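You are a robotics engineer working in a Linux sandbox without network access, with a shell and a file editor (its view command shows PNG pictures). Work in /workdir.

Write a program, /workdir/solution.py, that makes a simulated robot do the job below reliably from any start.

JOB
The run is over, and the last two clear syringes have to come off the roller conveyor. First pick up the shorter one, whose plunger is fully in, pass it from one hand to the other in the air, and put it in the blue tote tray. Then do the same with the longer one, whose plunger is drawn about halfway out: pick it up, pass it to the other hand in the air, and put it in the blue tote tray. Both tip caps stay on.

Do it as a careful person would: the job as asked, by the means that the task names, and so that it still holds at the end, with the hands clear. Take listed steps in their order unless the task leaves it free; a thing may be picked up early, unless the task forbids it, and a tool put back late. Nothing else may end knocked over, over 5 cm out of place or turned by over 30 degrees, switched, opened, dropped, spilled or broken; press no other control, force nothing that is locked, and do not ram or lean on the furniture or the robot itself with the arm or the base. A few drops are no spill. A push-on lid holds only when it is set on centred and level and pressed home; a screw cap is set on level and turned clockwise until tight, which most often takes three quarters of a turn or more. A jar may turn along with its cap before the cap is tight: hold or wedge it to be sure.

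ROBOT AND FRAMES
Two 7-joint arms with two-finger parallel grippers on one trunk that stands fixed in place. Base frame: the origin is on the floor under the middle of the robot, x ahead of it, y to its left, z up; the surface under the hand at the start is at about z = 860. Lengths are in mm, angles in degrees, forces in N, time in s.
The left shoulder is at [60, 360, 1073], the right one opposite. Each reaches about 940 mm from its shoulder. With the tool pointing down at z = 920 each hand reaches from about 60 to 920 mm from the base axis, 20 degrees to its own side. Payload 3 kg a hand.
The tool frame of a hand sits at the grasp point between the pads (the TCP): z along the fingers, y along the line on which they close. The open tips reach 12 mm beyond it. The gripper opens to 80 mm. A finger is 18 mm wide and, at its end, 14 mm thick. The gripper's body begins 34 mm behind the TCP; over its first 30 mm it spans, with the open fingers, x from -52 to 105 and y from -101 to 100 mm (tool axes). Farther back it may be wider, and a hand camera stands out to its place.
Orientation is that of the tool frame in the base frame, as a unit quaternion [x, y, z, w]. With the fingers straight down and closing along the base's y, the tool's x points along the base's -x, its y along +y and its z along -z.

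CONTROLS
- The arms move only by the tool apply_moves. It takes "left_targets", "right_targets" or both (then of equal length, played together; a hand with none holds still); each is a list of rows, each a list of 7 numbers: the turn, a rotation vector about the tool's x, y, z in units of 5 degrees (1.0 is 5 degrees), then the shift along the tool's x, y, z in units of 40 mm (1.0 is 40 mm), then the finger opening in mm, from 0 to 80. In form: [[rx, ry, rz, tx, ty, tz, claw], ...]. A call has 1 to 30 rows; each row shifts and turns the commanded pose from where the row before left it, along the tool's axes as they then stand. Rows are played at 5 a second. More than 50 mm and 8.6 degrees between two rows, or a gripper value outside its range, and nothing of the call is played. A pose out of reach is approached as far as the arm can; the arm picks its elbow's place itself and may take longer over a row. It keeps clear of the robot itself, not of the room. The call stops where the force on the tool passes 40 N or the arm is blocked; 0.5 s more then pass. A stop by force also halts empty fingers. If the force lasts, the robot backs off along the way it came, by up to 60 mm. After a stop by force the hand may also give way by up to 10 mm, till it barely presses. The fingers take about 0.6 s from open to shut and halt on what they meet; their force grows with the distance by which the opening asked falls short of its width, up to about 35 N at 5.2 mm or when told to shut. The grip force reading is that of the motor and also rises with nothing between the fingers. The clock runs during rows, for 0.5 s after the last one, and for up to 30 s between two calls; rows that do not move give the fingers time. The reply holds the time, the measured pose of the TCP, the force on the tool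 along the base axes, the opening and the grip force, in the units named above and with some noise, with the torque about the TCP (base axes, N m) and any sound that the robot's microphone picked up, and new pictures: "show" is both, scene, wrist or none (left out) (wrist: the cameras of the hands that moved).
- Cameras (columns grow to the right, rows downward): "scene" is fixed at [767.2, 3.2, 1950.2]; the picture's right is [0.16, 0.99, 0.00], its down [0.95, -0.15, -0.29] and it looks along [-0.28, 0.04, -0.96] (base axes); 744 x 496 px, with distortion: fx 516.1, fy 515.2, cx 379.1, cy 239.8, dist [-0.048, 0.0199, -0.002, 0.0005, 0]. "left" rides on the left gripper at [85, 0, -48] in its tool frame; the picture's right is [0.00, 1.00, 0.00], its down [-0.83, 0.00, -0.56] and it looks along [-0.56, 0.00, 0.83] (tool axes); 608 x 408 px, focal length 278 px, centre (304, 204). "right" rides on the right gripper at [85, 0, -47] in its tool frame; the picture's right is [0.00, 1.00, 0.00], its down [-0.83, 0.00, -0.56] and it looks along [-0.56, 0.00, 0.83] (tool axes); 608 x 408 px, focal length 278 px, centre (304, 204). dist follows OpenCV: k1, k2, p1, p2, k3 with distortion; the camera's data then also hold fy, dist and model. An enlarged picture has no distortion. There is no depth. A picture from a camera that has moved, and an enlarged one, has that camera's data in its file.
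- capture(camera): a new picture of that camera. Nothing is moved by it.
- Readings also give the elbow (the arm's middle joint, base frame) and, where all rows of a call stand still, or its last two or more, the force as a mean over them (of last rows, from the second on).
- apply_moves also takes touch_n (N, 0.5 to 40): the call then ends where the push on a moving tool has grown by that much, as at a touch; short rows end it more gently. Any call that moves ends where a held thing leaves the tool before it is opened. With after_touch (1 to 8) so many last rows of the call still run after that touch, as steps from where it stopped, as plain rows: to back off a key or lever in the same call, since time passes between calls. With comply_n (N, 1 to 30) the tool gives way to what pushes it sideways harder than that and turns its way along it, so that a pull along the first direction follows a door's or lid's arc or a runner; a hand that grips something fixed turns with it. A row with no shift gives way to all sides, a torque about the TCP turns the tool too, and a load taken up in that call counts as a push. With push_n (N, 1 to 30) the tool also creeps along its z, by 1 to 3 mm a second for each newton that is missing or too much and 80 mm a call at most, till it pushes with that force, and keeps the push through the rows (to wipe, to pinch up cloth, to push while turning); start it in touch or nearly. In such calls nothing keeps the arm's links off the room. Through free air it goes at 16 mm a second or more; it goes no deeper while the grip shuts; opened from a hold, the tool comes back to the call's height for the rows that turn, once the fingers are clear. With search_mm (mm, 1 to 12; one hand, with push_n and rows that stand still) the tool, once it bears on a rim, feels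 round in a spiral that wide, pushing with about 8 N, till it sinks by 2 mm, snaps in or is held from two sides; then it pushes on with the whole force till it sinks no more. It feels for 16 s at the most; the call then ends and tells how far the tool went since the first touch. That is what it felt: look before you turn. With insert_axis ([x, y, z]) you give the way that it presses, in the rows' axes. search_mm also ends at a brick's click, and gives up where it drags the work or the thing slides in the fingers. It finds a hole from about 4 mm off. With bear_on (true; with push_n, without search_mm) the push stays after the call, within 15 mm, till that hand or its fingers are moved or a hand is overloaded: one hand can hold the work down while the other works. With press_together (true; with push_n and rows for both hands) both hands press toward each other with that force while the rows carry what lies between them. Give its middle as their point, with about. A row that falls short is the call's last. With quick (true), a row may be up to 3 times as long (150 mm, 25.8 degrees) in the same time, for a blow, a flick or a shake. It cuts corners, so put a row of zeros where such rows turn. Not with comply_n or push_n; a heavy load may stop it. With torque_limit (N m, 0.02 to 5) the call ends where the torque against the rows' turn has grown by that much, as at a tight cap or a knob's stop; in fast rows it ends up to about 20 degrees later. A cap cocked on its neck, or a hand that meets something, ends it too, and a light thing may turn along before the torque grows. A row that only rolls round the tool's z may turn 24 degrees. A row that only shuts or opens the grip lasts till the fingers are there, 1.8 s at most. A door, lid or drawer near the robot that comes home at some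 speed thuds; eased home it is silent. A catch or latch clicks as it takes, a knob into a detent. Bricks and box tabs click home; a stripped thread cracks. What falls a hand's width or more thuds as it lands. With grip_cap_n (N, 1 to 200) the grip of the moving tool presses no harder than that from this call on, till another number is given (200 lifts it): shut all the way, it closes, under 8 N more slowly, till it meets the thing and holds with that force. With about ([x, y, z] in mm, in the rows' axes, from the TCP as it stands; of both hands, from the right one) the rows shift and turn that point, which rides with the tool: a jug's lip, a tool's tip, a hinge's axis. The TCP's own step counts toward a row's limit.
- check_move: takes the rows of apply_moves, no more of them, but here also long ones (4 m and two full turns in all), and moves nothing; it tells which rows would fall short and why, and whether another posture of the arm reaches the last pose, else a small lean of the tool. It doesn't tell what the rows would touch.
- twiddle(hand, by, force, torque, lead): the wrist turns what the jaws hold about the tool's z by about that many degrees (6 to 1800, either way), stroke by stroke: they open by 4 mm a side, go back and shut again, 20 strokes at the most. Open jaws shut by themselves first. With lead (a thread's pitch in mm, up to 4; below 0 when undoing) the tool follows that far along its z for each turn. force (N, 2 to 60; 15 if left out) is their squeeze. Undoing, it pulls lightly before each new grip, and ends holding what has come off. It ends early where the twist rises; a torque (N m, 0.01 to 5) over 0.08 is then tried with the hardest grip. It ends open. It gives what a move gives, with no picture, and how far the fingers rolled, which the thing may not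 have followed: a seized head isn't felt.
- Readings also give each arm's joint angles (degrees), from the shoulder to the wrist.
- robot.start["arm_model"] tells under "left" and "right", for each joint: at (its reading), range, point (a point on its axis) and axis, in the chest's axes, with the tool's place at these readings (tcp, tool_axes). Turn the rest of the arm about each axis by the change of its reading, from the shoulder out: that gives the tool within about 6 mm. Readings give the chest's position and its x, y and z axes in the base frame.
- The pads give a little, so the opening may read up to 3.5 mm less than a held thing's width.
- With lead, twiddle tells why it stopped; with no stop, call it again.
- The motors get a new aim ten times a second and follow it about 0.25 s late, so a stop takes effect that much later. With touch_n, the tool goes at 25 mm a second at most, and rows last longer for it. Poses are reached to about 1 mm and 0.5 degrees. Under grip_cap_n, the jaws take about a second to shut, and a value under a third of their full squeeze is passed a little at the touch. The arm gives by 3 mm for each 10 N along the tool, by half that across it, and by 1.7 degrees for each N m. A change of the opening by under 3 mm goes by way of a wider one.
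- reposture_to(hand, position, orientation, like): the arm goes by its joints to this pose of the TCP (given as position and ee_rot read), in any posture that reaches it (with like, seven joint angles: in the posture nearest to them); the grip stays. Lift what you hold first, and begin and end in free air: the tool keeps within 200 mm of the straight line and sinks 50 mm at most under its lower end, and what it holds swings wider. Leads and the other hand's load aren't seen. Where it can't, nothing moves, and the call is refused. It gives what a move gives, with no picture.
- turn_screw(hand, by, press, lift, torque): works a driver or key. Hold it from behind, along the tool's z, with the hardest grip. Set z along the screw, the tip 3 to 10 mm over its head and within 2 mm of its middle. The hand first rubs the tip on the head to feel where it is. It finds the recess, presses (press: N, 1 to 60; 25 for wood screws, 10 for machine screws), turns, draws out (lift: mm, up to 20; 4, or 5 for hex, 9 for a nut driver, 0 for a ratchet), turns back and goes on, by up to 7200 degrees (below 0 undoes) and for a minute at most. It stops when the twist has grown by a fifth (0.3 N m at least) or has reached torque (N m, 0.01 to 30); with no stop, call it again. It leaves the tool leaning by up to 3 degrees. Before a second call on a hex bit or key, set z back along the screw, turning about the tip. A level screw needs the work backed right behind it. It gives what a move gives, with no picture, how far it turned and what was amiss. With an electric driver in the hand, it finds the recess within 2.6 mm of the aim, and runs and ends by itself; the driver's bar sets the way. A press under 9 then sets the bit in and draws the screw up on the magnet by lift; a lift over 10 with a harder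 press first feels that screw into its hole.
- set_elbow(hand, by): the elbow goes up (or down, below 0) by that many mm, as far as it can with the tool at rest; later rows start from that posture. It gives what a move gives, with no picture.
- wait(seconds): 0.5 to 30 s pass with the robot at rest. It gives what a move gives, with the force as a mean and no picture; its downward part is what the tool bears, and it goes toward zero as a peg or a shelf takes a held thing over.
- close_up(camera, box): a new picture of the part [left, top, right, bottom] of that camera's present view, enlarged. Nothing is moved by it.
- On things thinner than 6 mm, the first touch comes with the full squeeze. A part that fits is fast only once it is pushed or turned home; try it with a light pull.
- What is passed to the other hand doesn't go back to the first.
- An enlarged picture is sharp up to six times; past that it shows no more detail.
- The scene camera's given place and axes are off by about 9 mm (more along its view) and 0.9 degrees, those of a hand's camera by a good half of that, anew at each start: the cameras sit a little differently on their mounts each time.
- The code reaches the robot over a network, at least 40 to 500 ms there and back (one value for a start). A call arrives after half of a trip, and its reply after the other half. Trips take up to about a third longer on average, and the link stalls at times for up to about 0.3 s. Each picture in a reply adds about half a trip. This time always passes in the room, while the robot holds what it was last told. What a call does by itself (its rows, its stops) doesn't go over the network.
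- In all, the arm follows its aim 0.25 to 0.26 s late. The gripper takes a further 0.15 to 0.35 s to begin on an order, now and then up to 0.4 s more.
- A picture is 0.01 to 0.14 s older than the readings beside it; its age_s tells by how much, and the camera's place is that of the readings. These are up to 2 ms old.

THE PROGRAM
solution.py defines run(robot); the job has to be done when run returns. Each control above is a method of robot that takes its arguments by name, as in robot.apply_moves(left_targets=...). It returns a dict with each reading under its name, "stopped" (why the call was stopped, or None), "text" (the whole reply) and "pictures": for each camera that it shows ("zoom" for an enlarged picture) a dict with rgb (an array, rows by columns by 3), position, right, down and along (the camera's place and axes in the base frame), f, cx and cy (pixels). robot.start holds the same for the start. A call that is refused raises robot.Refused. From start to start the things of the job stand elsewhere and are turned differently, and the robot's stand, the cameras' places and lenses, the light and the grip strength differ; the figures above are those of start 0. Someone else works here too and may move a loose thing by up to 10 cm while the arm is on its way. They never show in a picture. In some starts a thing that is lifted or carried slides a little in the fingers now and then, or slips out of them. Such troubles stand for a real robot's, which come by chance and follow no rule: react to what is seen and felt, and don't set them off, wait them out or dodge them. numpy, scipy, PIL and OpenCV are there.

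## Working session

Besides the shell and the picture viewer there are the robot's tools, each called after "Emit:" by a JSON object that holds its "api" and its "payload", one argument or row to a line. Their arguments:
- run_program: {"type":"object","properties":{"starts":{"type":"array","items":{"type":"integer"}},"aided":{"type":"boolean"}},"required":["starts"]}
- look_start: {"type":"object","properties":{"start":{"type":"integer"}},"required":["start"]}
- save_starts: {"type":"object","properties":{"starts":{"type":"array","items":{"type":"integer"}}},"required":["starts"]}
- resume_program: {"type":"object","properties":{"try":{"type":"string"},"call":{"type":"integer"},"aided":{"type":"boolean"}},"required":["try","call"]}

Start 0 reads:
clock: 0.0
left_position: [384.0, 441.1, 1184.7]
left_ee_rot: [0.0, 1.0, 0.0, 0.0]
left_contact_force: [0.3, -0.5, 0.3]
left_moment: [0.01, 0.0, 0.01]
left_finger_gap: 80.1
left_grasp_force: 0.0
left_joint angles: [-9.6, -41.2, -3.3, 139.4, -2.2, 81.8, -11.7]
left_elbow: [-85.3, 342.8, 1364.9]
right_position: [568.3, -2.9, 1159.7]
right_ee_rot: [0.0, 1.0, 0.0, 0.0]
right_contact_force: [-0.3, 0.3, 0.5]
right_moment: [0.01, 0.0, -0.01]
right_finger_gap: 80.2
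right_grasp_force: 0.0
right_joint angles: [29.9, 10.9, 5.8, 91.4, -1.1, 77.8, 35.8]
right_elbow: [177.7, -278.5, 1367.9]
chest position: [-0.1, 0.1, 1073.0]
chest axes: [[1.0, 0.0, 0.0], [0.0, 1.0, 0.0], [0.0, 0.0, 1.0]]
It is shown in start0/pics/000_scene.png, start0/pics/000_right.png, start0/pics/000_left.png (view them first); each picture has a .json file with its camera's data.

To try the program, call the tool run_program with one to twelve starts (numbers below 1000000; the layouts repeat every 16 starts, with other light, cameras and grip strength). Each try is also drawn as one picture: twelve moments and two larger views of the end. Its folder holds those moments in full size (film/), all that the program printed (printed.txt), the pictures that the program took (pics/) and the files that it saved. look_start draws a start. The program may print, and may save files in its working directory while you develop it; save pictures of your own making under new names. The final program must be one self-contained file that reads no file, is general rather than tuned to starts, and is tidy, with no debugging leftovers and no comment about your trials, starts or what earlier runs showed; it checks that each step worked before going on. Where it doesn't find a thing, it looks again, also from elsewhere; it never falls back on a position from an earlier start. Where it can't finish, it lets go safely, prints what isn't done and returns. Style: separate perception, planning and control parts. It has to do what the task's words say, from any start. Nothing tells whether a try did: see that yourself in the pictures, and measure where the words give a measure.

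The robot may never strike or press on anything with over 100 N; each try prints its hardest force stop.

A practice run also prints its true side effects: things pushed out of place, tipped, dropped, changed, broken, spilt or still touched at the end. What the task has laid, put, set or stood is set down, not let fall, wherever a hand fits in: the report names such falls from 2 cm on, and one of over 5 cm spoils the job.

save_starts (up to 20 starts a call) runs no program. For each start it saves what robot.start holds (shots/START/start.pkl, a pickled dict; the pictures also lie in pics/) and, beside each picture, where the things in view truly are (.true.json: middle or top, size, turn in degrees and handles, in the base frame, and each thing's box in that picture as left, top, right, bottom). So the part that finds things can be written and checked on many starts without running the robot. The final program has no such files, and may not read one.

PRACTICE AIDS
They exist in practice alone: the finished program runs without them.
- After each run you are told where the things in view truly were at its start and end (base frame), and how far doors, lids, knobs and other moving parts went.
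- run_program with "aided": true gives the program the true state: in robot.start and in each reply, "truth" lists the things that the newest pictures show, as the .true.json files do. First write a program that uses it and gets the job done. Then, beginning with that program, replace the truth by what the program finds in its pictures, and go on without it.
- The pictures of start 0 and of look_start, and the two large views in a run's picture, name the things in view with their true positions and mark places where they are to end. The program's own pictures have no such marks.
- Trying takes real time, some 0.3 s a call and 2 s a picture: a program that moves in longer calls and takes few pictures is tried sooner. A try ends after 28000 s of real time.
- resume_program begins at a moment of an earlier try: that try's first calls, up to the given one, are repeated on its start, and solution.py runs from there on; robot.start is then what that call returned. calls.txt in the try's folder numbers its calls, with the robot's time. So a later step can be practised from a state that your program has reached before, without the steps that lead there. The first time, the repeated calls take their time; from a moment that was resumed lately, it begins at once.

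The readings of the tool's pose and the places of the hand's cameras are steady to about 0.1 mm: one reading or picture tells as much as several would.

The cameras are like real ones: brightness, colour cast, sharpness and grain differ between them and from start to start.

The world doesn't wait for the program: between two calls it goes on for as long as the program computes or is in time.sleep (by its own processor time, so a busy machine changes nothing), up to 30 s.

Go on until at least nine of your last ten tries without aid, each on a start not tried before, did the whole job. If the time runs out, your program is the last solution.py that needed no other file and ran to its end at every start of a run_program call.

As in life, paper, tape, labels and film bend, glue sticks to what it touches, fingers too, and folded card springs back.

```bash
cd /workdir; ls -laR . | head -50; cat start0/pics/*.json
```

```text
.:
total 16
drwxr-xr-x  4 agent agent 4096 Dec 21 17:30 .
drwxr-xr-x 22 root  root  4096 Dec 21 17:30 ..
drwxr-xr-x  2 agent agent 4096 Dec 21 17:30 pics
drwxr-xr-x  3 agent agent 4096 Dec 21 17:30 start0

./pics:
total 8
drwxr-xr-x 2 agent agent 4096 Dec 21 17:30 .
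drwxr-xr-x 4 agent agent 4096 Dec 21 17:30 ..

./start0:
total 12
drwxr-xr-x 3 agent agent 4096 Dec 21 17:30 .
drwxr-xr-x 4 agent agent 4096 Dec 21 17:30 ..
drwxr-xr-x 2 agent agent 4096 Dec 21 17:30 pics

./start0/pics:
total 1216
drwxr-xr-x 2 agent agent   4096 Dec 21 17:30 .
drwxr-xr-x 3 agent agent   4096 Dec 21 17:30 ..
-rw-r--r-- 1 agent agent    194 Jan  1  1970 000_left.json
-rw-r--r-- 1 agent agent 322569 Jan  1  1970 000_left.png
-rw-r--r-- 1 agent agent    190 Jan  1  1970 000_right.json
-rw-r--r-- 1 agent agent 365881 Jan  1  1970 000_right.png
-rw-r--r-- 1 agent agent    270 Jan  1  1970 000_scene.json
-rw-r--r-- 1 agent agent 529545 Jan  1  1970 000_scene.png
{"position": [298.3, 440.3, 1232.5], "right": [0.0002, 1.0, -0.0005], "down": [0.8275, 0.0001, 0.5615], "along": [0.5615, -0.0005, -0.8275], "f": 278.3, "cx": 304.0, "cy": 204.0, "age_s": 0.027}{"position": [484.0, -2.8, 1207.1], "right": [0.0002, 1.0, -0.0003], "down": [0.8274, 0.0, 0.5616], "along": [0.5616, -0.0004, -0.8274], "f": 278.3, "cx": 304.0, "cy": 204.0, "age_s": 0.025}{"position": [767.2, 3.2, 1950.2], "right": [0.1557, 0.9878, 0.0], "down": [0.9468, -0.1493, -0.2851], "along": [-0.2816, 0.0444, -0.9585], "f": 516.1, "cx": 379.1, "cy": 239.8, "fy": 515.2, "dist": [-0.048, 0.0199, -0.002, 0.0005, 0], "model": "radial", "age_s": 0.081}
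```

View /workdir/start0/pics/000_scene.png

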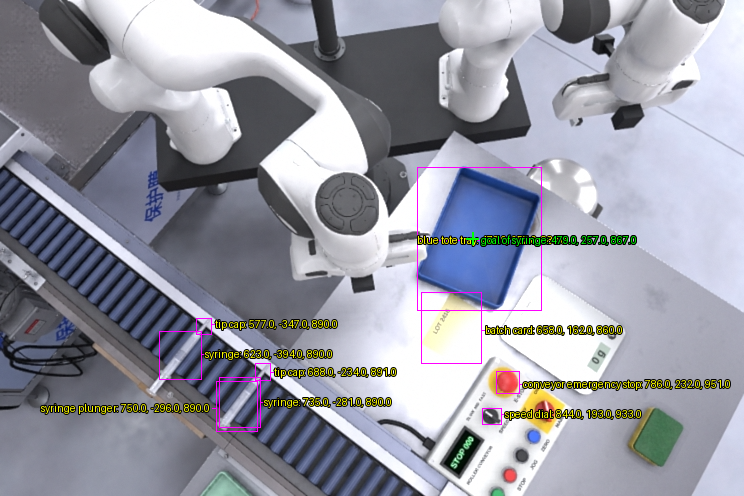

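View /workdir/start0/pics/000_right.png

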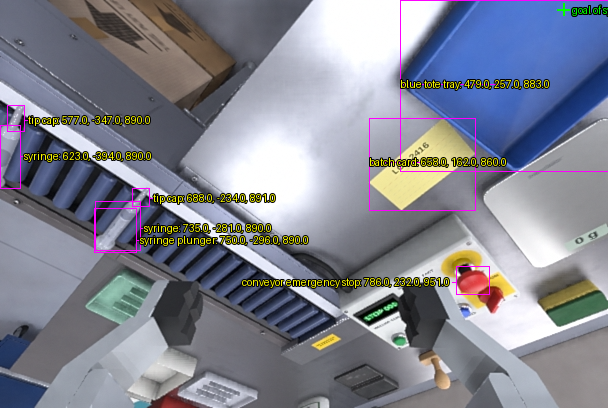

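View /workdir/start0/pics/000_left.png

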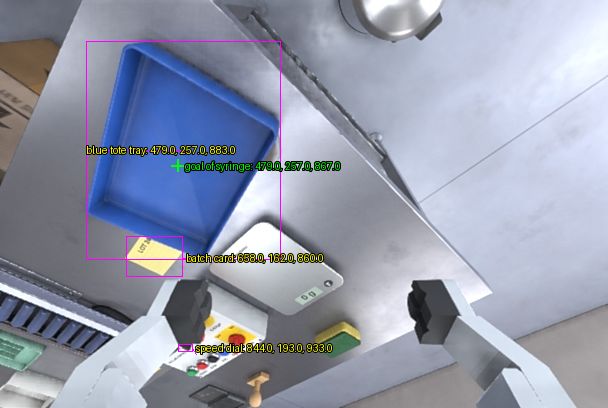

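Emit:
{"api": "save_starts", "payload": {
  "starts": [0,1,2,3,4,5,6,7,8,9,10,11,12,13,14,15]
}}

```text
shots/0: start.pkl, pics/000_scene.true.json, pics/000_right.true.json, pics/000_left.true.json
shots/1: start.pkl, pics/000_scene.true.json, pics/000_right.true.json, pics/000_left.true.json
shots/2: start.pkl, pics/000_scene.true.json, pics/000_right.true.json, pics/000_left.true.json
shots/3: start.pkl, pics/000_scene.true.json, pics/000_right.true.json, pics/000_left.true.json
shots/4: start.pkl, pics/000_scene.true.json, pics/000_right.true.json, pics/000_left.true.json
shots/5: start.pkl, pics/000_scene.true.json, pics/000_right.true.json, pics/000_left.true.json
shots/6: start.pkl, pics/000_scene.true.json, pics/000_right.true.json, pics/000_left.true.json
shots/7: start.pkl, pics/000_scene.true.json, pics/000_right.true.json, pics/000_left.true.json
shots/8: start.pkl, pics/000_scene.true.json, pics/000_right.true.json, pics/000_left.true.json
shots/9: start.pkl, pics/000_scene.true.json, pics/000_right.true.json, pics/000_left.true.json
shots/10: start.pkl, pics/000_scene.true.json, pics/000_right.true.json, pics/000_left.true.json
shots/11: start.pkl, pics/000_scene.true.json, pics/000_right.true.json, pics/000_left.true.json
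shots/12: start.pkl, pics/000_scene.true.json, pics/000_right.true.json, pics/000_left.true.json
shots/13: start.pkl, pics/000_scene.true.json, pics/000_right.true.json, pics/000_left.true.json
shots/14: start.pkl, pics/000_scene.true.json, pics/000_right.true.json, pics/000_left.true.json
shots/15: start.pkl, pics/000_scene.true.json, pics/000_right.true.json, pics/000_left.true.json
```

```bash
cd /workdir; ls -R shots | head -40; nproc; free -g; python3 -c "import cv2,scipy,numpy,sys;print(cv2.__version__,scipy.__version__,numpy.__version__,sys.version)"; pip list 2>/dev/null
```

```text
shots:
0
1
10
11
12
13
14
15
2
3
4
5
6
7
8
9

shots/0:
pics
start.pkl

shots/0/pics:
000_left.json
000_left.png
000_left.true.json
000_right.json
000_right.png
000_right.true.json
000_scene.json
000_scene.png
000_scene.true.json

shots/1:
pics
start.pkl

shots/1/pics:
000_left.json
000_left.png
2
               total        used        free      shared  buff/cache   available
Mem:               3           0           3           0           0           3
Swap:              0           0           0
4.12.0 1.16.1 2.3.5 3.13.15 (main, Aug  5 2026, 12:25:43) [GCC 15.3.0]
```

```bash
cd /workdir; cat shots/0/pics/000_scene.true.json; echo; python3 -c "
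import pickle,numpy as np
s=pickle.load(open('shots/0/start.pkl','rb'))
def show(d,p=''):
    for k,v in d.items():
        if isinstance(v,dict): print(p,k); show(v,p+'  ')
        elif isinstance(v,np.ndarray): print(p,k,v.shape,v.dtype, v if v.size<10 else '')
        else: print(p,k,repr(v)[:2000])
show(s)
"
python3 -c "
from PIL import Image
for g in range(4):
    im=Image.new('RGB',(744*2,496*2))
    for i in range(4):
        im.paste(Image.open(f'shots/{g*4+i}/pics/000_scene.png'),((i%2)*744,(i//2)*496))
    im.save(f'pics/m{g}.png')
"
```

```text
{"time_s": 0.0, "things": [{"name": "syringe", "centre": [735.0, -281.0, 890.0], "size": [27.0, 27.0, 118.0], "yaw": 45.0, "tilt": 90, "foot_top_z": [872.0, 909.0], "box": [219, 377, 260, 427]}, {"name": "blue tote tray", "centre": [479.0, 257.0, 883.0], "size": [190.0, 270.0, 45.0], "yaw": 58.0, "tilt": 0, "foot_top_z": [860.0, 905.0], "box": [417, 167, 541, 310]}, {"name": "syringe", "centre": [623.0, -394.0, 890.0], "size": [27.0, 27.0, 118.0], "yaw": -135.0, "tilt": 90, "foot_top_z": [877.0, 904.0], "box": [159, 331, 201, 379]}, {"name": "batch card", "centre": [658.0, 162.0, 860.0], "size": [127.0, 76.0, 0.0], "yaw": 139.0, "tilt": 0, "foot_top_z": [860.0, 860.0], "box": [421, 292, 481, 363]}, {"name": "tip cap", "centre": [688.0, -234.0, 891.0], "size": [9.0, 8.0, 37.0], "yaw": 45.0, "tilt": 90, "foot_top_z": [885.0, 897.0], "box": [255, 363, 270, 380]}, {"name": "conveyor emergency stop", "centre": [786.0, 232.0, 951.0], "handles": [[786.0, 232.0, 958.0]], "moves": "slides", "axis": [0.0, 0.0, -1.0], "now": 0.0, "shut_open": [0.0, 8.0], "box": [496, 371, 519, 393]}, {"name": "speed dial", "centre": [844.0, 193.0, 933.0], "handles": [[844.0, 193.0, 940.0]], "moves": "turns", "axis": [0.0, 0.0, -1.0], "pivot": [844.0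, 193.0, 922.0], "now": 50.0, "shut_open": [0.0, 100.0], "box": [482, 408, 501, 424]}, {"name": "syringe plunger", "centre": [750.0, -296.0, 890.0], "handles": [[781.0, -327.0, 890.0]], "moves": "slides", "axis": [0.71, -0.71, 0.0], "now": -0.0, "shut_open": [0.0, 66.0], "box": [216, 381, 257, 431]}, {"name": "tip cap", "centre": [577.0, -347.0, 890.0], "size": [9.0, 8.0, 37.0], "yaw": -135.0, "tilt": 90, "foot_top_z": [886.0, 894.0], "box": [196, 318, 211, 334]}]}
 stopped None
 text 'clock: 0.0\nleft_position: [384.0, 441.1, 1184.7]\nleft_ee_rot: [0.0, 1.0, 0.0, 0.0]\nleft_contact_force: [0.3, -0.5, 0.3]\nleft_moment: [0.01, 0.0, 0.01]\nleft_finger_gap: 80.1\nleft_grasp_force: 0.0\nleft_joint angles: [-9.6, -41.2, -3.3, 139.4, -2.2, 81.8, -11.7]\nleft_elbow: [-85.3, 342.8, 1364.9]\nright_position: [568.3, -2.9, 1159.7]\nright_ee_rot: [0.0, 1.0, 0.0, 0.0]\nright_contact_force: [-0.3, 0.3, 0.5]\nright_moment: [0.01, 0.0, -0.01]\nright_finger_gap: 80.2\nright_grasp_force: 0.0\nright_joint angles: [29.9, 10.9, 5.8, 91.4, -1.1, 77.8, 35.8]\nright_elbow: [177.7, -278.5, 1367.9]\nchest position: [-0.1, 0.1, 1073.0]\nchest axes: [[1.0, 0.0, 0.0], [0.0, 1.0, 0.0], [0.0, 0.0, 1.0]]'
 clock 0.0
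 left_position [384.0, 441.1, 1184.7]
 left_ee_rot [0.0, 1.0, 0.0, 0.0]
 left_contact_force [0.3, -0.5, 0.3]
 left_moment [0.01, 0.0, 0.01]
 left_finger_gap 80.1
 left_grasp_force 0.0
 left_joint angles [-9.6, -41.2, -3.3, 139.4, -2.2, 81.8, -11.7]
 left_elbow [-85.3, 342.8, 1364.9]
 right_position [568.3, -2.9, 1159.7]
 right_ee_rot [0.0, 1.0, 0.0, 0.0]
 right_contact_force [-0.3, 0.3, 0.5]
 right_moment [0.01, 0.0, -0.01]
 right_finger_gap 80.2
 right_grasp_force 0.0
 right_joint angles [29.9, 10.9, 5.8, 91.4, -1.1, 77.8, 35.8]
 right_elbow [177.7, -278.5, 1367.9]
 chest position [-0.1, 0.1, 1073.0]
 chest axes [[1.0, 0.0, 0.0], [0.0, 1.0, 0.0], [0.0, 0.0, 1.0]]
 pictures
   scene
     position (3,) float64 [ 767.2    3.2 1950.2]
     right (3,) float64 [0.1557 0.9878 0.    ]
     down (3,) float64 [ 0.9468 -0.1493 -0.2851]
     along (3,) float64 [-0.2816  0.0444 -0.9585]
     f 516.1
     cx 379.1
     cy 239.8
     fy 515.2
     dist (5,) float64 [-0.048   0.0199 -0.002   0.0005  0.    ]
     model 'radial'
     age_s 0.081
     rgb (496, 744, 3) uint8 
   right
     position (3,) float64 [ 484.    -2.8 1207.1]
     right (3,) float64 [ 2.e-04  1.e+00 -3.e-04]
     down (3,) float64 [0.8274 0.     0.5616]
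     along (3,) float64 [ 5.616e-01 -4.000e-04 -8.274e-01]
     f 278.3
     cx 304.0
     cy 204.0
     age_s 0.025
     rgb (408, 608, 3) uint8 
   left
     position (3,) float64 [ 298.3  440.3 1232.5]
     right (3,) float64 [ 2.e-04  1.e+00 -5.e-04]
     down (3,) float64 [8.275e-01 1.000e-04 5.615e-01]
     along (3,) float64 [ 5.615e-01 -5.000e-04 -8.275e-01]
     f 278.3
     cx 304.0
     cy 204.0
     age_s 0.027
     rgb (408, 608, 3) uint8 
 arm_model
   left
     at [-9.55, -41.23, -3.31, 139.4, -2.2, 81.8, -11.72]
     range [[-164.0, 164.0], [-99.0, 99.0], [-164.0, 164.0], [6.0, 174.0], [-164.0, 164.0], [-33.0, 179.0], [-209.0, 119.0]]
     point [[60.0, 360.0, 0.0], [60.0, 360.0, 0.0], [-145.4, 325.4, 237.7], [-85.1, 340.4, 291.9], [297.9, 423.2, 318.7], [297.9, 423.2, 318.7], [384.1, 441.0, 211.7]]
     axis [[0.0, 0.0, -1.0], [-0.1659, 0.9861, 0.0], [0.6499, 0.1094, -0.7521], [-0.2085, 0.9773, -0.038], [-0.9691, -0.2012, 0.1429], [-0.2032, 0.9791, 0.0], [0.0002, 0.0001, 1.0]]
     slides [False, False, False, False, False, False, False]
     tcp [384.1, 441.0, 111.7]
     tool_axes [[-1.0, -0.0001, 0.0002], [-0.0001, 1.0, -0.0001], [-0.0002, -0.0001, -1.0]]
   right
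     at [29.92, 10.9, 5.76, 91.41, -1.11, 77.76, 35.81]
     range [[-164.0, 164.0], [-99.0, 99.0], [-164.0, 164.0], [6.0, 174.0], [-164.0, 164.0], [-33.0, 179.0], [-209.0, 119.0]]
     point [[60.0, -360.0, 0.0], [60.0, -360.0, 0.0], [111.8, -330.2, 310.3], [177.5, -282.8, 294.8], [497.0, -54.3, 293.9], [497.0, -54.3, 293.9], [568.3, -2.9, 186.9]]
     axis [[0.0, 0.0, 1.0], [-0.4987, 0.8668, 0.0], [0.1638, 0.0943, 0.982], [-0.5816, 0.8132, 0.019], [0.7925, 0.5718, -0.2122], [-0.5851, 0.811, 0.0001], [-0.0001, 0.0, -1.0]]
     slides [False, False, False, False, False, False, False]
     tcp [568.3, -2.9, 86.9]
     tool_axes [[-1.0, 0.0001, 0.0001], [0.0001, 1.0, 0.0], [-0.0001, 0.0, -1.0]]
```

View /workdir/pics/m0.png

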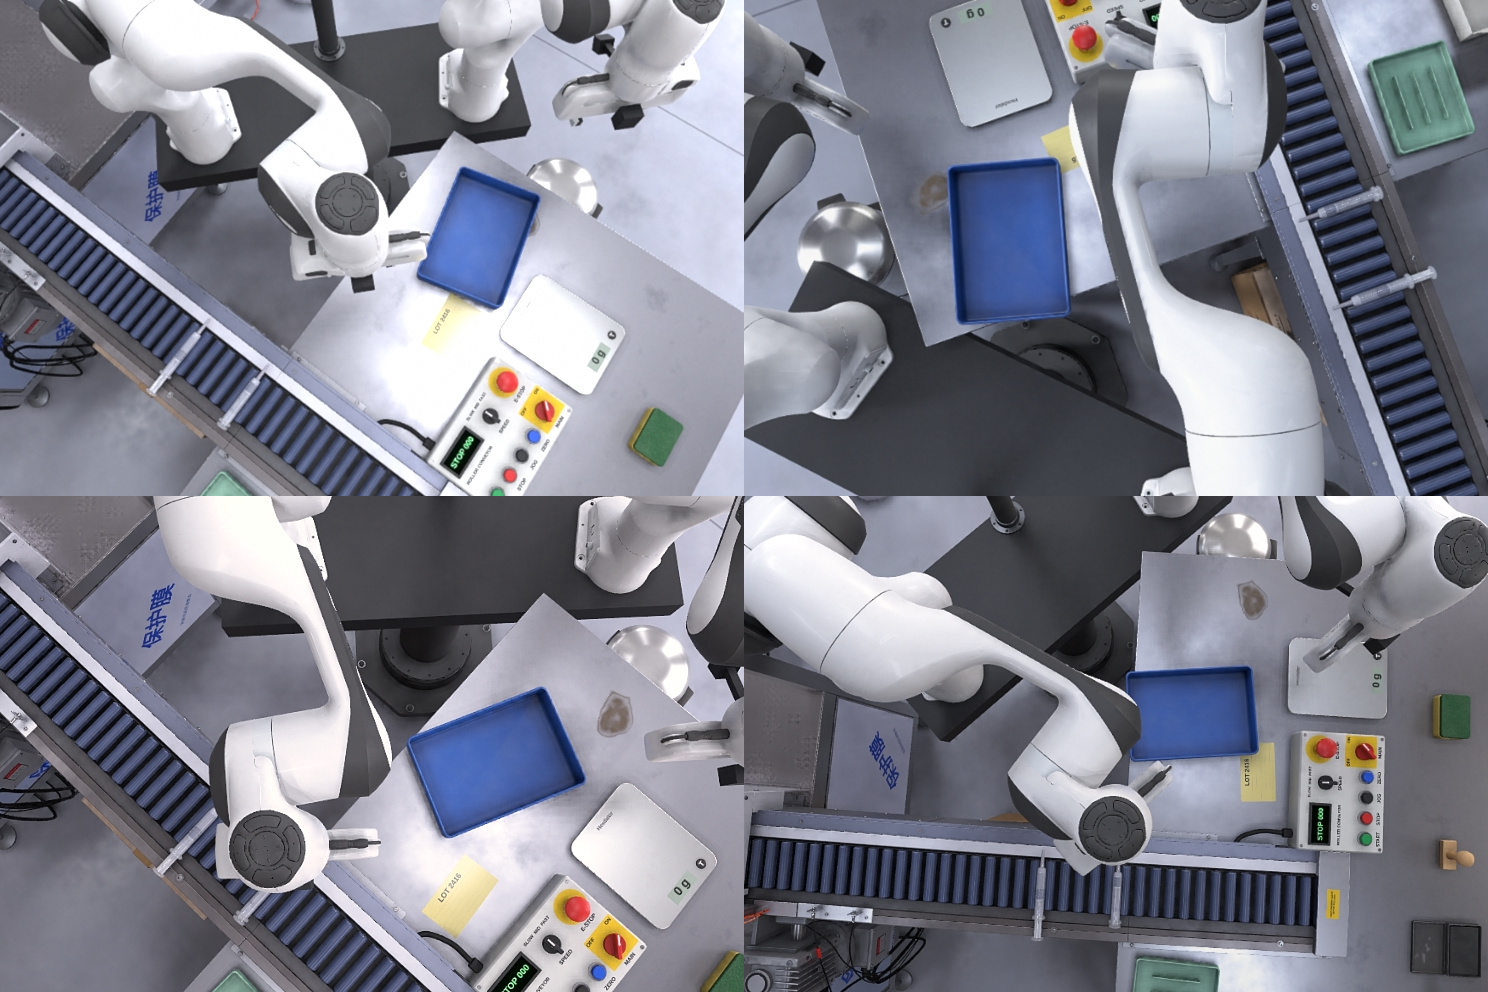

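View /workdir/pics/m1.png

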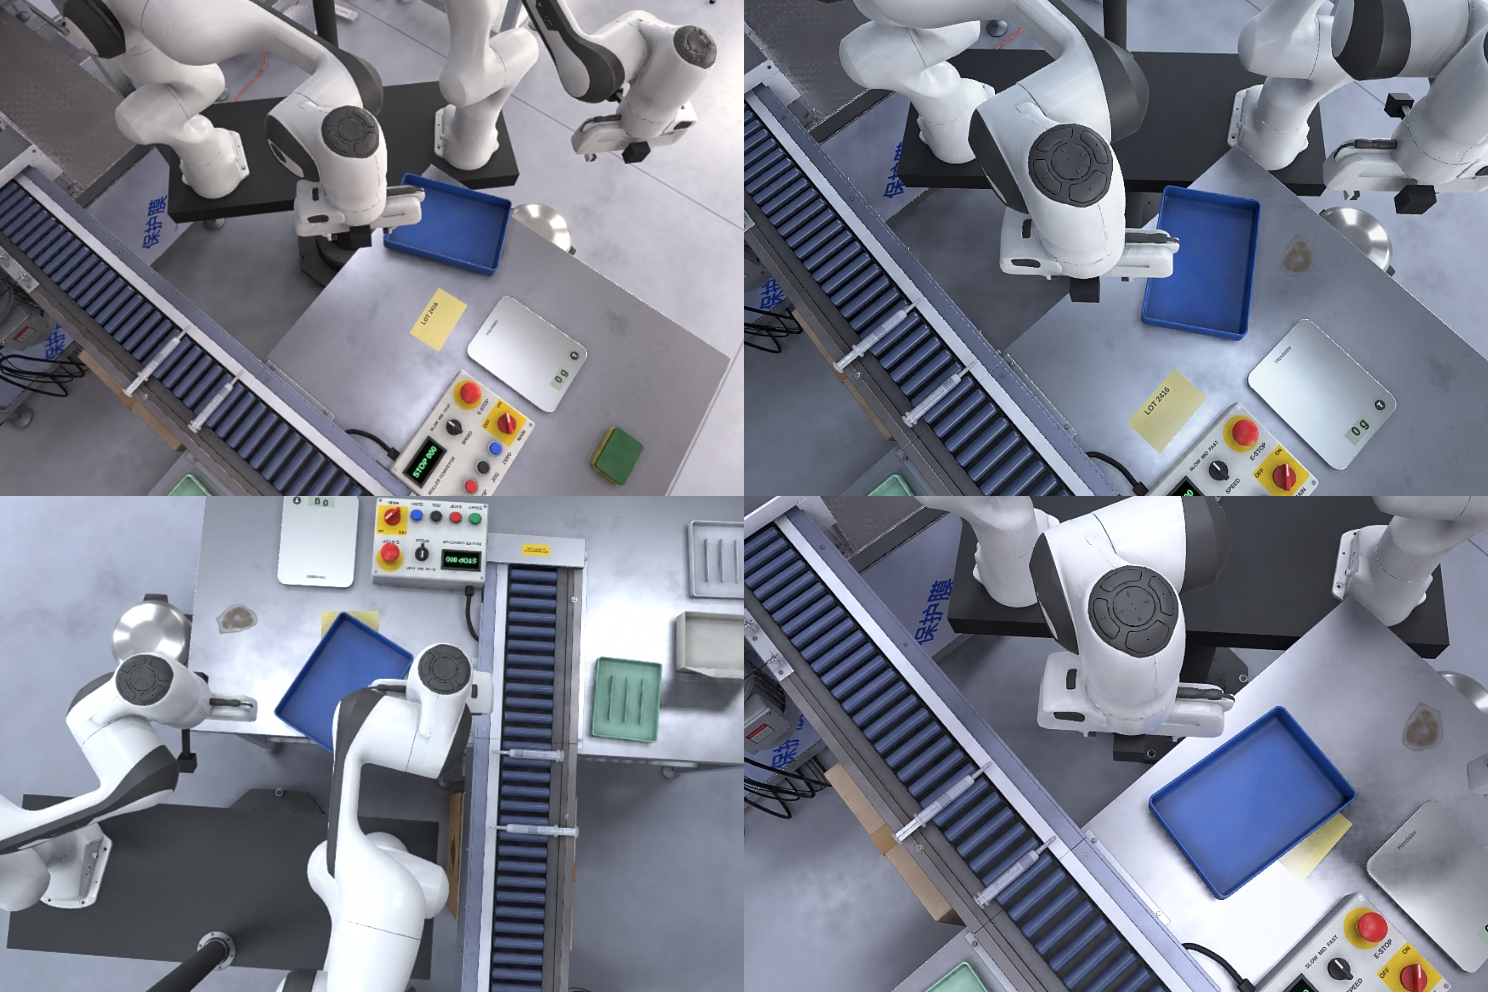

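View /workdir/pics/m2.png

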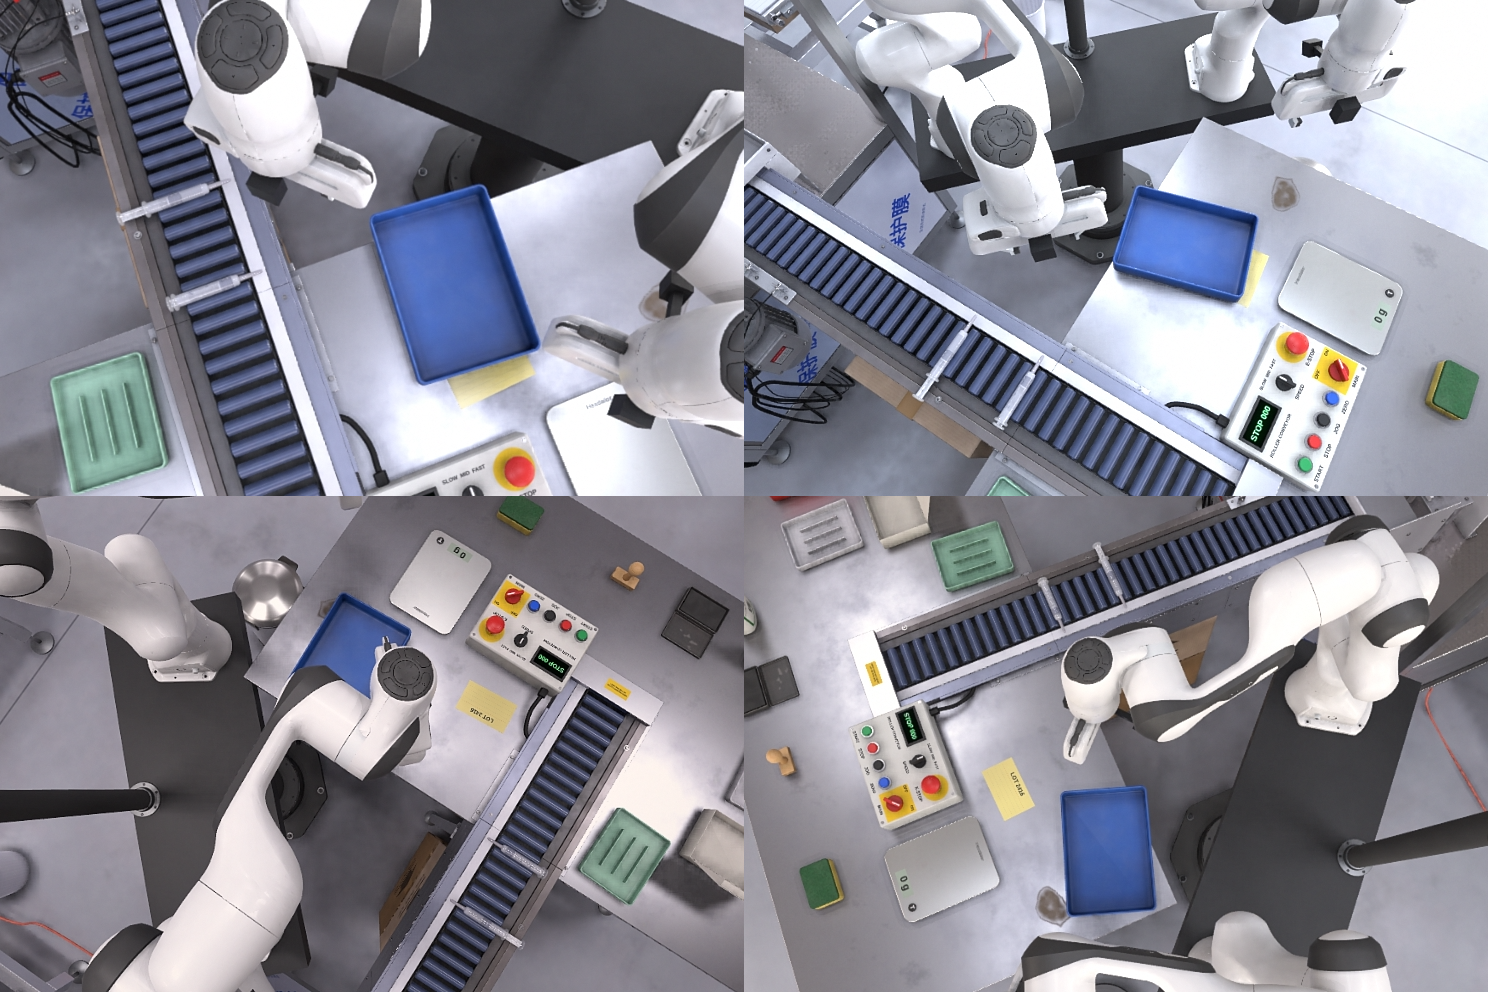

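View /workdir/pics/m3.png

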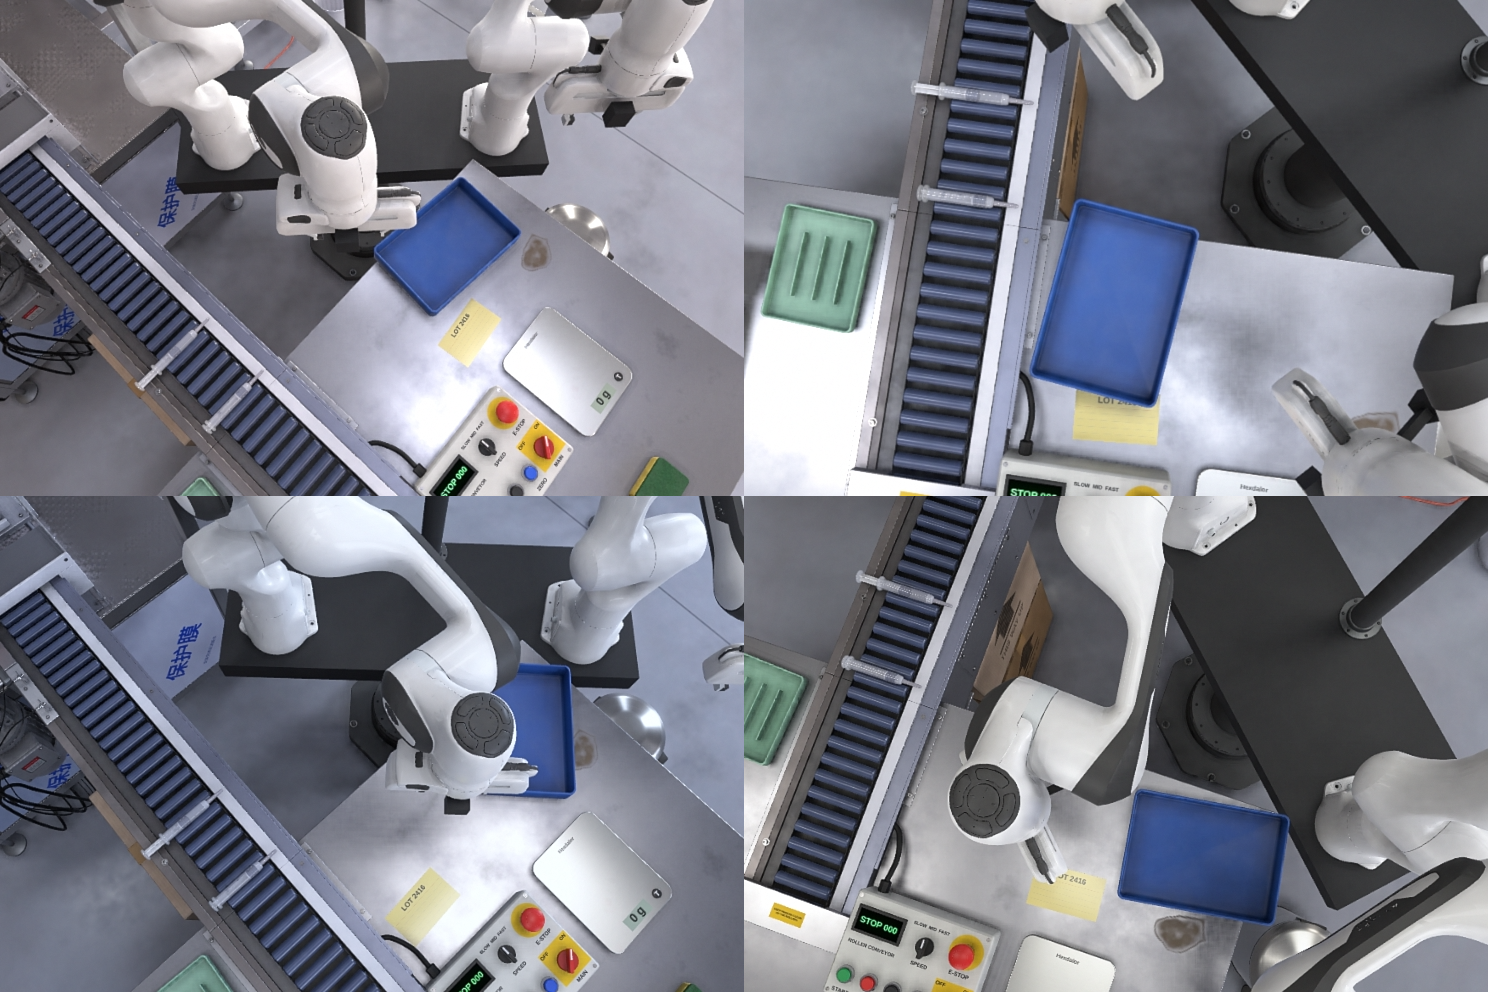

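```bash
cd /workdir; python3 -c "
import json,pickle
for i in range(16):
    s=pickle.load(open(f'shots/{i}/start.pkl','rb'))
    print(i,'L',s['left_position'],s['left_ee_rot'],s['left_joint angles'],'\n  R',s['right_position'],s['right_ee_rot'],s['right_joint angles'],s['chest position'],'cam',s['pictures']['scene']['position'],s['pictures']['scene']['f'],s['pictures']['scene']['model'],s['pictures']['scene']['rgb'].shape, s['pictures']['right']['f'])
    seen=set()
    for c in ['scene','right','left']:
      for t in json.load(open(f'shots/{i}/pics/000_{c}.true.json'))['things']:
        k=(t['name'],tuple(t['centre']))
        if k in seen: continue
        seen.add(k)
        if t['name'] in('syringe','blue tote tray','syringe plunger','tip cap'): print('    ',t['name'],t['centre'],t.get('size'),t.get('yaw'),t.get('tilt'),t.get('foot_top_z'),t.get('handles',''),t.get('now',''))
"
```

```text
0 L [384.0, 441.1, 1184.7] [0.0, 1.0, 0.0, 0.0] [-9.6, -41.2, -3.3, 139.4, -2.2, 81.8, -11.7] 
  R [568.3, -2.9, 1159.7] [0.0, 1.0, 0.0, 0.0] [29.9, 10.9, 5.8, 91.4, -1.1, 77.8, 35.8] [-0.1, 0.1, 1073.0] cam [ 767.2    3.2 1950.2] 516.1 radial (496, 744, 3) 278.3
     syringe [735.0, -281.0, 890.0] [27.0, 27.0, 118.0] 45.0 90 [872.0, 909.0]  
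     blue tote tray [479.0, 257.0, 883.0] [190.0, 270.0, 45.0] 58.0 0 [860.0, 905.0]  
     syringe [623.0, -394.0, 890.0] [27.0, 27.0, 118.0] -135.0 90 [877.0, 904.0]  
     tip cap [688.0, -234.0, 891.0] [9.0, 8.0, 37.0] 45.0 90 [885.0, 897.0]  
     syringe plunger [750.0, -296.0, 890.0] None None None None [[781.0, -327.0, 890.0]] -0.0
     tip cap [577.0, -347.0, 890.0] [9.0, 8.0, 37.0] -135.0 90 [886.0, 894.0]  
1 L [416.7, 414.4, 1128.9] [0.0, 1.0, 0.0, 0.0] [-5.9, -35.9, -2.3, 144.0, -1.4, 71.8, -7.3] 
  R [613.5, -41.2, 1213.4] [0.0, 1.0, 0.0, 0.0] [25.8, 15.4, 5.0, 77.3, -1.3, 87.3, 30.7] [0.0, -0.1, 1072.9] cam [ 354.1  -81.3 1991.2] 638.9 radial (496, 744, 3) 278.3
     syringe [664.0, -351.0, 890.0] [27.0, 27.0, 118.0] 45.0 90 [872.0, 909.0]  
     blue tote tray [363.0, 136.0, 883.0] [190.0, 270.0, 45.0] -60.0 0 [860.0, 905.0]  
     syringe [553.0, -465.0, 890.0] [27.0, 27.0, 118.0] -135.0 90 [877.0, 904.0]  
     tip cap [617.0, -305.0, 891.0] [9.0, 8.0, 37.0] 45.0 90 [885.0, 897.0]  
2 L [531.8, 239.3, 1196.2] [0.0, 1.0, 0.0, 0.0] [7.2, -13.6, 6.4, 115.1, 1.5, 78.4, 13.1] 
  R [626.3, -289.6, 1123.2] [0.0, 1.0, 0.0, 0.0] [4.7, 2.1, 2.4, 108.2, -0.1, 69.7, 7.1] [-0.1, -0.0, 1073.0] cam [ 627.  -191.6 1933.8] 608.0 radial (496, 744, 3) 278.3
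     syringe [699.0, -387.0, 890.0] [27.0, 27.0, 118.0] 45.0 90 [872.0, 909.0]  
     blue tote tray [496.0, 27.0, 882.0] [190.0, 270.0, 45.0] -162.0 0 [860.0, 905.0]  
     syringe [588.0, -500.0, 890.0] [27.0, 27.0, 118.0] -135.0 90 [877.0, 904.0]  
     tip cap [653.0, -340.0, 891.0] [9.0, 8.0, 37.0] 45.0 90 [885.0, 897.0]  
     syringe plunger [714.0, -402.0, 890.0] None None None None [[745.0, -433.0, 890.0]] -0.0
     tip cap [541.0, -453.0, 890.0] [9.0, 8.0, 37.0] -135.0 90 [886.0, 894.0]  
     syringe plunger [628.0, -540.0, 890.0] None None None None [[659.0, -571.0, 890.0]] 35.0
3 L [585.3, 205.3, 1154.0] [0.0, 1.0, 0.0, 0.0] [8.8, -2.6, 7.5, 109.3, 0.4, 73.3, 16.2] 
  R [558.1, -258.1, 1128.2] [0.0, 1.0, 0.0, 0.0] [6.3, -8.9, 5.0, 120.2, 0.8, 68.7, 10.9] [0.1, 0.1, 1073.0] cam [ 527.5 -219.3 1925.8] 479.9 radial (496, 744, 3) 278.3
     syringe [699.0, -387.0, 890.0] [27.0, 27.0, 118.0] 45.0 90 [872.0, 909.0]  
     blue tote tray [520.0, -18.0, 883.0] [190.0, 270.0, 45.0] -38.0 0 [860.0, 905.0]  
     syringe [588.0, -500.0, 890.0] [27.0, 27.0, 118.0] -135.0 90 [877.0, 904.0]  
     tip cap [653.0, -340.0, 891.0] [9.0, 8.0, 37.0] 45.0 90 [885.0, 897.0]  
     tip cap [541.0, -453.0, 890.0] [9.0, 8.0, 37.0] -135.0 90 [886.0, 894.0]  
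     syringe plunger [714.0, -402.0, 890.0] None None None None [[745.0, -433.0, 890.0]] -0.0
     syringe plunger [628.0, -540.0, 890.0] None None None None [[659.0, -571.0, 890.0]] 35.0
4 L [359.3, 532.1, 1137.8] [0.0, 1.0, 0.0, 0.0] [-28.3, -39.0, -1.3, 144.9, -0.8, 74.1, -29.1] 
  R [484.7, 18.5, 1188.3] [0.0, 1.0, 0.0, 0.0] [36.3, 1.0, 5.4, 100.0, -0.1, 79.0, 41.8] [0.0, -0.0, 1073.2] cam [ 839.2    5.9 1962.4] 501.1 radial (496, 744, 3) 278.3
     syringe [699.0, -316.0, 890.0] [27.0, 27.0, 118.0] 45.0 90 [872.0, 909.0]  
     blue tote tray [354.0, 233.0, 882.0] [190.0, 270.0, 45.0] -24.0 0 [860.0, 905.0]  
     syringe [588.0, -429.0, 890.0] [27.0, 27.0, 118.0] -135.0 90 [877.0, 904.0]  
     tip cap [653.0, -269.0, 891.0] [9.0, 8.0, 37.0] 45.0 90 [885.0, 897.0]  
5 L [419.9, 385.3, 1217.0] [0.0, 1.0, 0.0, 0.0] [2.2, -35.8, -4.6, 131.0, -2.7, 84.7, -1.2] 
  R [538.3, -5.9, 1209.6] [0.0, 1.0, 0.0, 0.0] [31.6, 6.2, 5.2, 90.3, -0.6, 83.5, 36.9] [0.0, -0.2, 1072.9] cam [ 763.9   35.9 1906.2] 573.0 radial (496, 744, 3) 278.3
     syringe [664.0, -281.0, 890.0] [27.0, 27.0, 118.0] 45.0 90 [872.0, 909.0]  
     blue tote tray [404.0, 181.0, 882.0] [190.0, 270.0, 45.0] -99.0 0 [860.0, 905.0]  
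     syringe [553.0, -394.0, 890.0] [27.0, 27.0, 118.0] -135.0 90 [877.0, 904.0]  
     tip cap [617.0, -234.0, 891.0] [9.0, 8.0, 37.0] 45.0 90 [885.0, 897.0]  
6 L [332.5, -45.8, 1176.1] [0.0, 1.0, 0.0, 0.0] [39.8, -13.6, 14.7, 117.6, 3.5, 75.6, 53.2] 
  R [372.2, -428.6, 1164.3] [0.0, 1.0, 0.0, 0.0] [-9.3, -44.2, -2.3, 144.2, -1.7, 80.0, -10.7] [0.1, -0.1, 1073.0] cam [ 192.  -364.7 2254.2] 652.4 radial (496, 744, 3) 278.3
     syringe [321.0, -668.0, 890.0] [27.0, 27.0, 118.0] 0.0 90 [872.0, 909.0]  
     blue tote tray [443.0, -262.0, 883.0] [190.0, 270.0, 45.0] -119.0 0 [860.0, 905.0]  
     syringe [163.0, -669.0, 890.0] [27.0, 27.0, 118.0] -180.0 90 [877.0, 904.0]  
     tip cap [321.0, -602.0, 891.0] [9.0, 8.0, 37.0] 0.0 90 [885.0, 897.0]  
     syringe plunger [321.0, -689.0, 890.0] None None None None [[321.0, -733.0, 890.0]] -0.0
     tip cap [162.0, -603.0, 890.0] [9.0, 8.0, 37.0] -180.0 90 [886.0, 894.0]  
7 L [561.7, 361.4, 1149.0] [0.0, 1.0, 0.0, 0.0] [-1.8, -10.6, 1.5, 118.9, 0.3, 71.6, -0.4] 
  R [519.1, -113.7, 1165.8] [0.0, 1.0, 0.0, 0.0] [22.2, -7.4, 5.7, 113.1, 0.8, 74.3, 27.6] [-0.1, -0.1, 1073.2] cam [ 765.2 -100.6 1889.8] 652.4 radial (496, 744, 3) 278.3
     syringe [664.0, -281.0, 890.0] [27.0, 27.0, 118.0] 45.0 90 [872.0, 909.0]  
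     blue tote tray [529.0, 78.0, 883.0] [190.0, 270.0, 45.0] 39.0 0 [860.0, 905.0]  
     syringe [553.0, -394.0, 890.0] [27.0, 27.0, 118.0] -135.0 90 [877.0, 904.0]  
     tip cap [617.0, -234.0, 891.0] [9.0, 8.0, 37.0] 45.0 90 [885.0, 897.0]  
     tip cap [506.0, -347.0, 890.0] [9.0, 8.0, 37.0] -135.0 90 [886.0, 894.0]  
     syringe plunger [679.0, -296.0, 890.0] None None None None [[710.0, -327.0, 890.0]] -0.0
8 L [576.2, 182.7, 1156.7] [0.0, 1.0, 0.0, 0.0] [13.6, -3.0, 5.3, 109.4, 0.3, 73.6, 18.7] 
  R [517.4, -242.3, 1162.1] [0.0, 1.0, 0.0, 0.0] [6.5, -16.0, 7.1, 122.4, 2.0, 73.5, 12.7] [0.2, 0.0, 1073.2] cam [ 716.5  -36.9 1883.5] 652.4 radial (496, 744, 3) 278.3
     syringe [664.0, -351.0, 890.0] [27.0, 27.0, 118.0] 45.0 90 [872.0, 909.0]  
     blue tote tray [501.0, -19.0, 883.0] [190.0, 270.0, 45.0] -49.0 0 [860.0, 905.0]  
     syringe [553.0, -465.0, 890.0] [27.0, 27.0, 118.0] -135.0 90 [877.0, 904.0]  
     tip cap [617.0, -305.0, 891.0] [9.0, 8.0, 37.0] 45.0 90 [885.0, 897.0]  
     tip cap [506.0, -418.0, 890.0] [9.0, 8.0, 37.0] -135.0 90 [886.0, 894.0]  
     syringe plunger [679.0, -366.0, 890.0] None None None None [[710.0, -398.0, 890.0]] -0.0
9 L [478.2, 321.3, 1139.2] [0.0, 1.0, 0.0, 0.0] [2.3, -24.9, 2.6, 134.0, 1.1, 70.8, 4.3] 
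  R [588.7, -193.3, 1140.0] [0.0, 1.0, 0.0, 0.0] [12.8, -1.2, 4.6, 109.7, 0.1, 71.5, 17.4] [0.1, -0.1, 1073.0] cam [ 925.6 -151.3 1860.2] 502.3 radial (496, 744, 3) 278.3
     syringe [770.0, -316.0, 890.0] [27.0, 27.0, 118.0] 45.0 90 [872.0, 909.0]  
     blue tote tray [554.0, 79.0, 883.0] [190.0, 270.0, 45.0] 149.0 0 [860.0, 905.0]  
     syringe [659.0, -429.0, 890.0] [27.0, 27.0, 118.0] -135.0 90 [877.0, 904.0]  
     tip cap [723.0, -269.0, 891.0] [9.0, 8.0, 37.0] 45.0 90 [885.0, 897.0]  
     tip cap [612.0, -383.0, 890.0] [9.0, 8.0, 37.0] -135.0 90 [886.0, 894.0]  
     syringe plunger [785.0, -331.0, 890.0] None None None None [[816.0, -362.0, 890.0]] -0.0
     syringe plunger [698.0, -469.0, 890.0] None None None None [[730.0, -500.0, 890.0]] 35.0
10 L [477.3, 449.6, 1204.7] [0.0, 1.0, 0.0, 0.0] [-9.0, -24.1, -2.6, 123.8, -1.1, 80.3, -11.2] 
  R [484.2, 31.9, 1125.9] [0.0, 1.0, 0.0, 0.0] [37.8, 3.2, 5.1, 106.4, -0.3, 70.4, 43.0] [0.1, 0.0, 1073.0] cam [ 417.1  -93.4 1989.1] 483.0 radial (496, 744, 3) 278.3
     syringe [699.0, -316.0, 890.0] [27.0, 27.0, 118.0] 45.0 90 [872.0, 909.0]  
     blue tote tray [419.0, 202.0, 882.0] [190.0, 270.0, 45.0] -42.0 0 [860.0, 905.0]  
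     syringe [588.0, -429.0, 890.0] [27.0, 27.0, 118.0] -135.0 90 [877.0, 904.0]  
     tip cap [653.0, -269.0, 891.0] [9.0, 8.0, 37.0] 45.0 90 [885.0, 897.0]  
11 L [409.8, 533.4, 1176.7] [0.0, 1.0, 0.0, 0.0] [-21.5, -30.7, -3.9, 133.2, -2.1, 77.5, -24.4] 
  R [484.7, 18.9, 1177.1] [0.0, 1.0, 0.0, 0.0] [37.0, 1.1, 4.8, 101.5, -0.1, 77.4, 41.8] [-0.0, 0.1, 1072.9] cam [ 316.3  310.3 2324.3] 652.4 radial (496, 744, 3) 278.3
     syringe [735.0, -281.0, 890.0] [27.0, 27.0, 118.0] 45.0 90 [872.0, 909.0]  
     blue tote tray [388.0, 214.0, 882.0] [190.0, 270.0, 45.0] 26.0 0 [860.0, 905.0]  
     syringe [623.0, -394.0, 890.0] [27.0, 27.0, 118.0] -135.0 90 [877.0, 904.0]  
     tip cap [688.0, -234.0, 891.0] [9.0, 8.0, 37.0] 45.0 90 [885.0, 897.0]  
12 L [339.2, 391.9, 1208.1] [0.0, 1.0, 0.0, 0.0] [-0.9, -50.7, -3.5, 141.3, -2.7, 89.4, -3.1] 
  R [513.0, -29.5, 1188.8] [0.0, 1.0, 0.0, 0.0] [31.3, -0.5, 4.8, 101.7, 0.0, 78.8, 36.1] [-0.1, -0.0, 1073.1] cam [ 8.0830e+02 -1.9000e+00  1.9129e+03] 508.8 radial (496, 744, 3) 278.3
     syringe [735.0, -281.0, 890.0] [27.0, 27.0, 118.0] 45.0 90 [872.0, 909.0]  
     blue tote tray [429.0, 172.0, 882.0] [190.0, 270.0, 45.0] -142.0 0 [860.0, 905.0]  
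     syringe [623.0, -394.0, 890.0] [27.0, 27.0, 118.0] -135.0 90 [877.0, 904.0]  
     tip cap [688.0, -234.0, 891.0] [9.0, 8.0, 37.0] 45.0 90 [885.0, 897.0]  
     tip cap [577.0, -347.0, 890.0] [9.0, 8.0, 37.0] -135.0 90 [886.0, 894.0]  
13 L [515.6, 201.4, 1167.8] [0.0, 1.0, 0.0, 0.0] [11.2, -14.3, 7.2, 119.9, 1.9, 74.3, 17.7] 
  R [459.5, -292.9, 1221.2] [0.0, 1.0, 0.0, 0.0] [3.5, -27.9, 4.7, 124.5, 2.2, 83.3, 7.4] [-0.1, 0.0, 1073.1] cam [ 591.9  -56.4 1860.7] 652.4 radial (496, 744, 3) 278.3
     syringe [699.0, -316.0, 890.0] [27.0, 27.0, 118.0] 45.0 90 [872.0, 909.0]  
     blue tote tray [610.0, -56.0, 883.0] [190.0, 270.0, 45.0] 128.0 0 [860.0, 905.0]  
     syringe [588.0, -429.0, 890.0] [27.0, 27.0, 118.0] -135.0 90 [877.0, 904.0]  
     tip cap [541.0, -383.0, 890.0] [9.0, 8.0, 37.0] -135.0 90 [886.0, 894.0]  
     tip cap [653.0, -269.0, 891.0] [9.0, 8.0, 37.0] 45.0 90 [885.0, 897.0]  
     syringe plunger [628.0, -469.0, 890.0] None None None None [[659.0, -500.0, 890.0]] 35.0
     syringe plunger [714.0, -331.0, 890.0] None None None None [[745.0, -362.0, 890.0]] -0.0
14 L [350.7, 485.7, 1134.1] [0.0, 1.0, 0.0, 0.0] [-18.8, -44.8, -3.6, 149.0, -2.6, 75.8, -20.7] 
  R [527.9, 5.5, 1118.2] [0.0, 1.0, 0.0, 0.0] [32.9, 6.3, 5.3, 103.6, -0.6, 70.1, 38.4] [-0.1, 0.2, 1072.8] cam [ 739.1  -98.4 1976.8] 580.7 radial (496, 744, 3) 278.3
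     syringe [664.0, -351.0, 890.0] [27.0, 27.0, 118.0] 45.0 90 [872.0, 909.0]  
     blue tote tray [348.0, 177.0, 882.0] [190.0, 270.0, 45.0] 88.0 0 [860.0, 905.0]  
     syringe [553.0, -465.0, 890.0] [27.0, 27.0, 118.0] -135.0 90 [877.0, 904.0]  
     tip cap [617.0, -305.0, 891.0] [9.0, 8.0, 37.0] 45.0 90 [885.0, 897.0]  
15 L [443.0, 497.4, 1185.3] [0.0, 1.0, 0.0, 0.0] [-18.2, -27.7, -1.3, 129.6, -0.6, 78.1, -19.2] 
  R [566.6, 80.7, 1126.8] [0.0, 1.0, 0.0, 0.0] [37.8, 21.1, 4.0, 81.7, -1.5, 77.3, 41.9] [0.0, 0.1, 1073.0] cam [ 458.6  158.5 2013. ] 643.0 radial (496, 744, 3) 278.3
     syringe [735.0, -281.0, 890.0] [27.0, 27.0, 118.0] 45.0 90 [872.0, 909.0]  
     blue tote tray [361.0, 269.0, 882.0] [190.0, 270.0, 45.0] -127.0 0 [860.0, 905.0]  
     syringe [623.0, -394.0, 890.0] [27.0, 27.0, 118.0] -135.0 90 [877.0, 904.0]  
     tip cap [688.0, -234.0, 891.0] [9.0, 8.0, 37.0] 45.0 90 [885.0, 897.0]  
```

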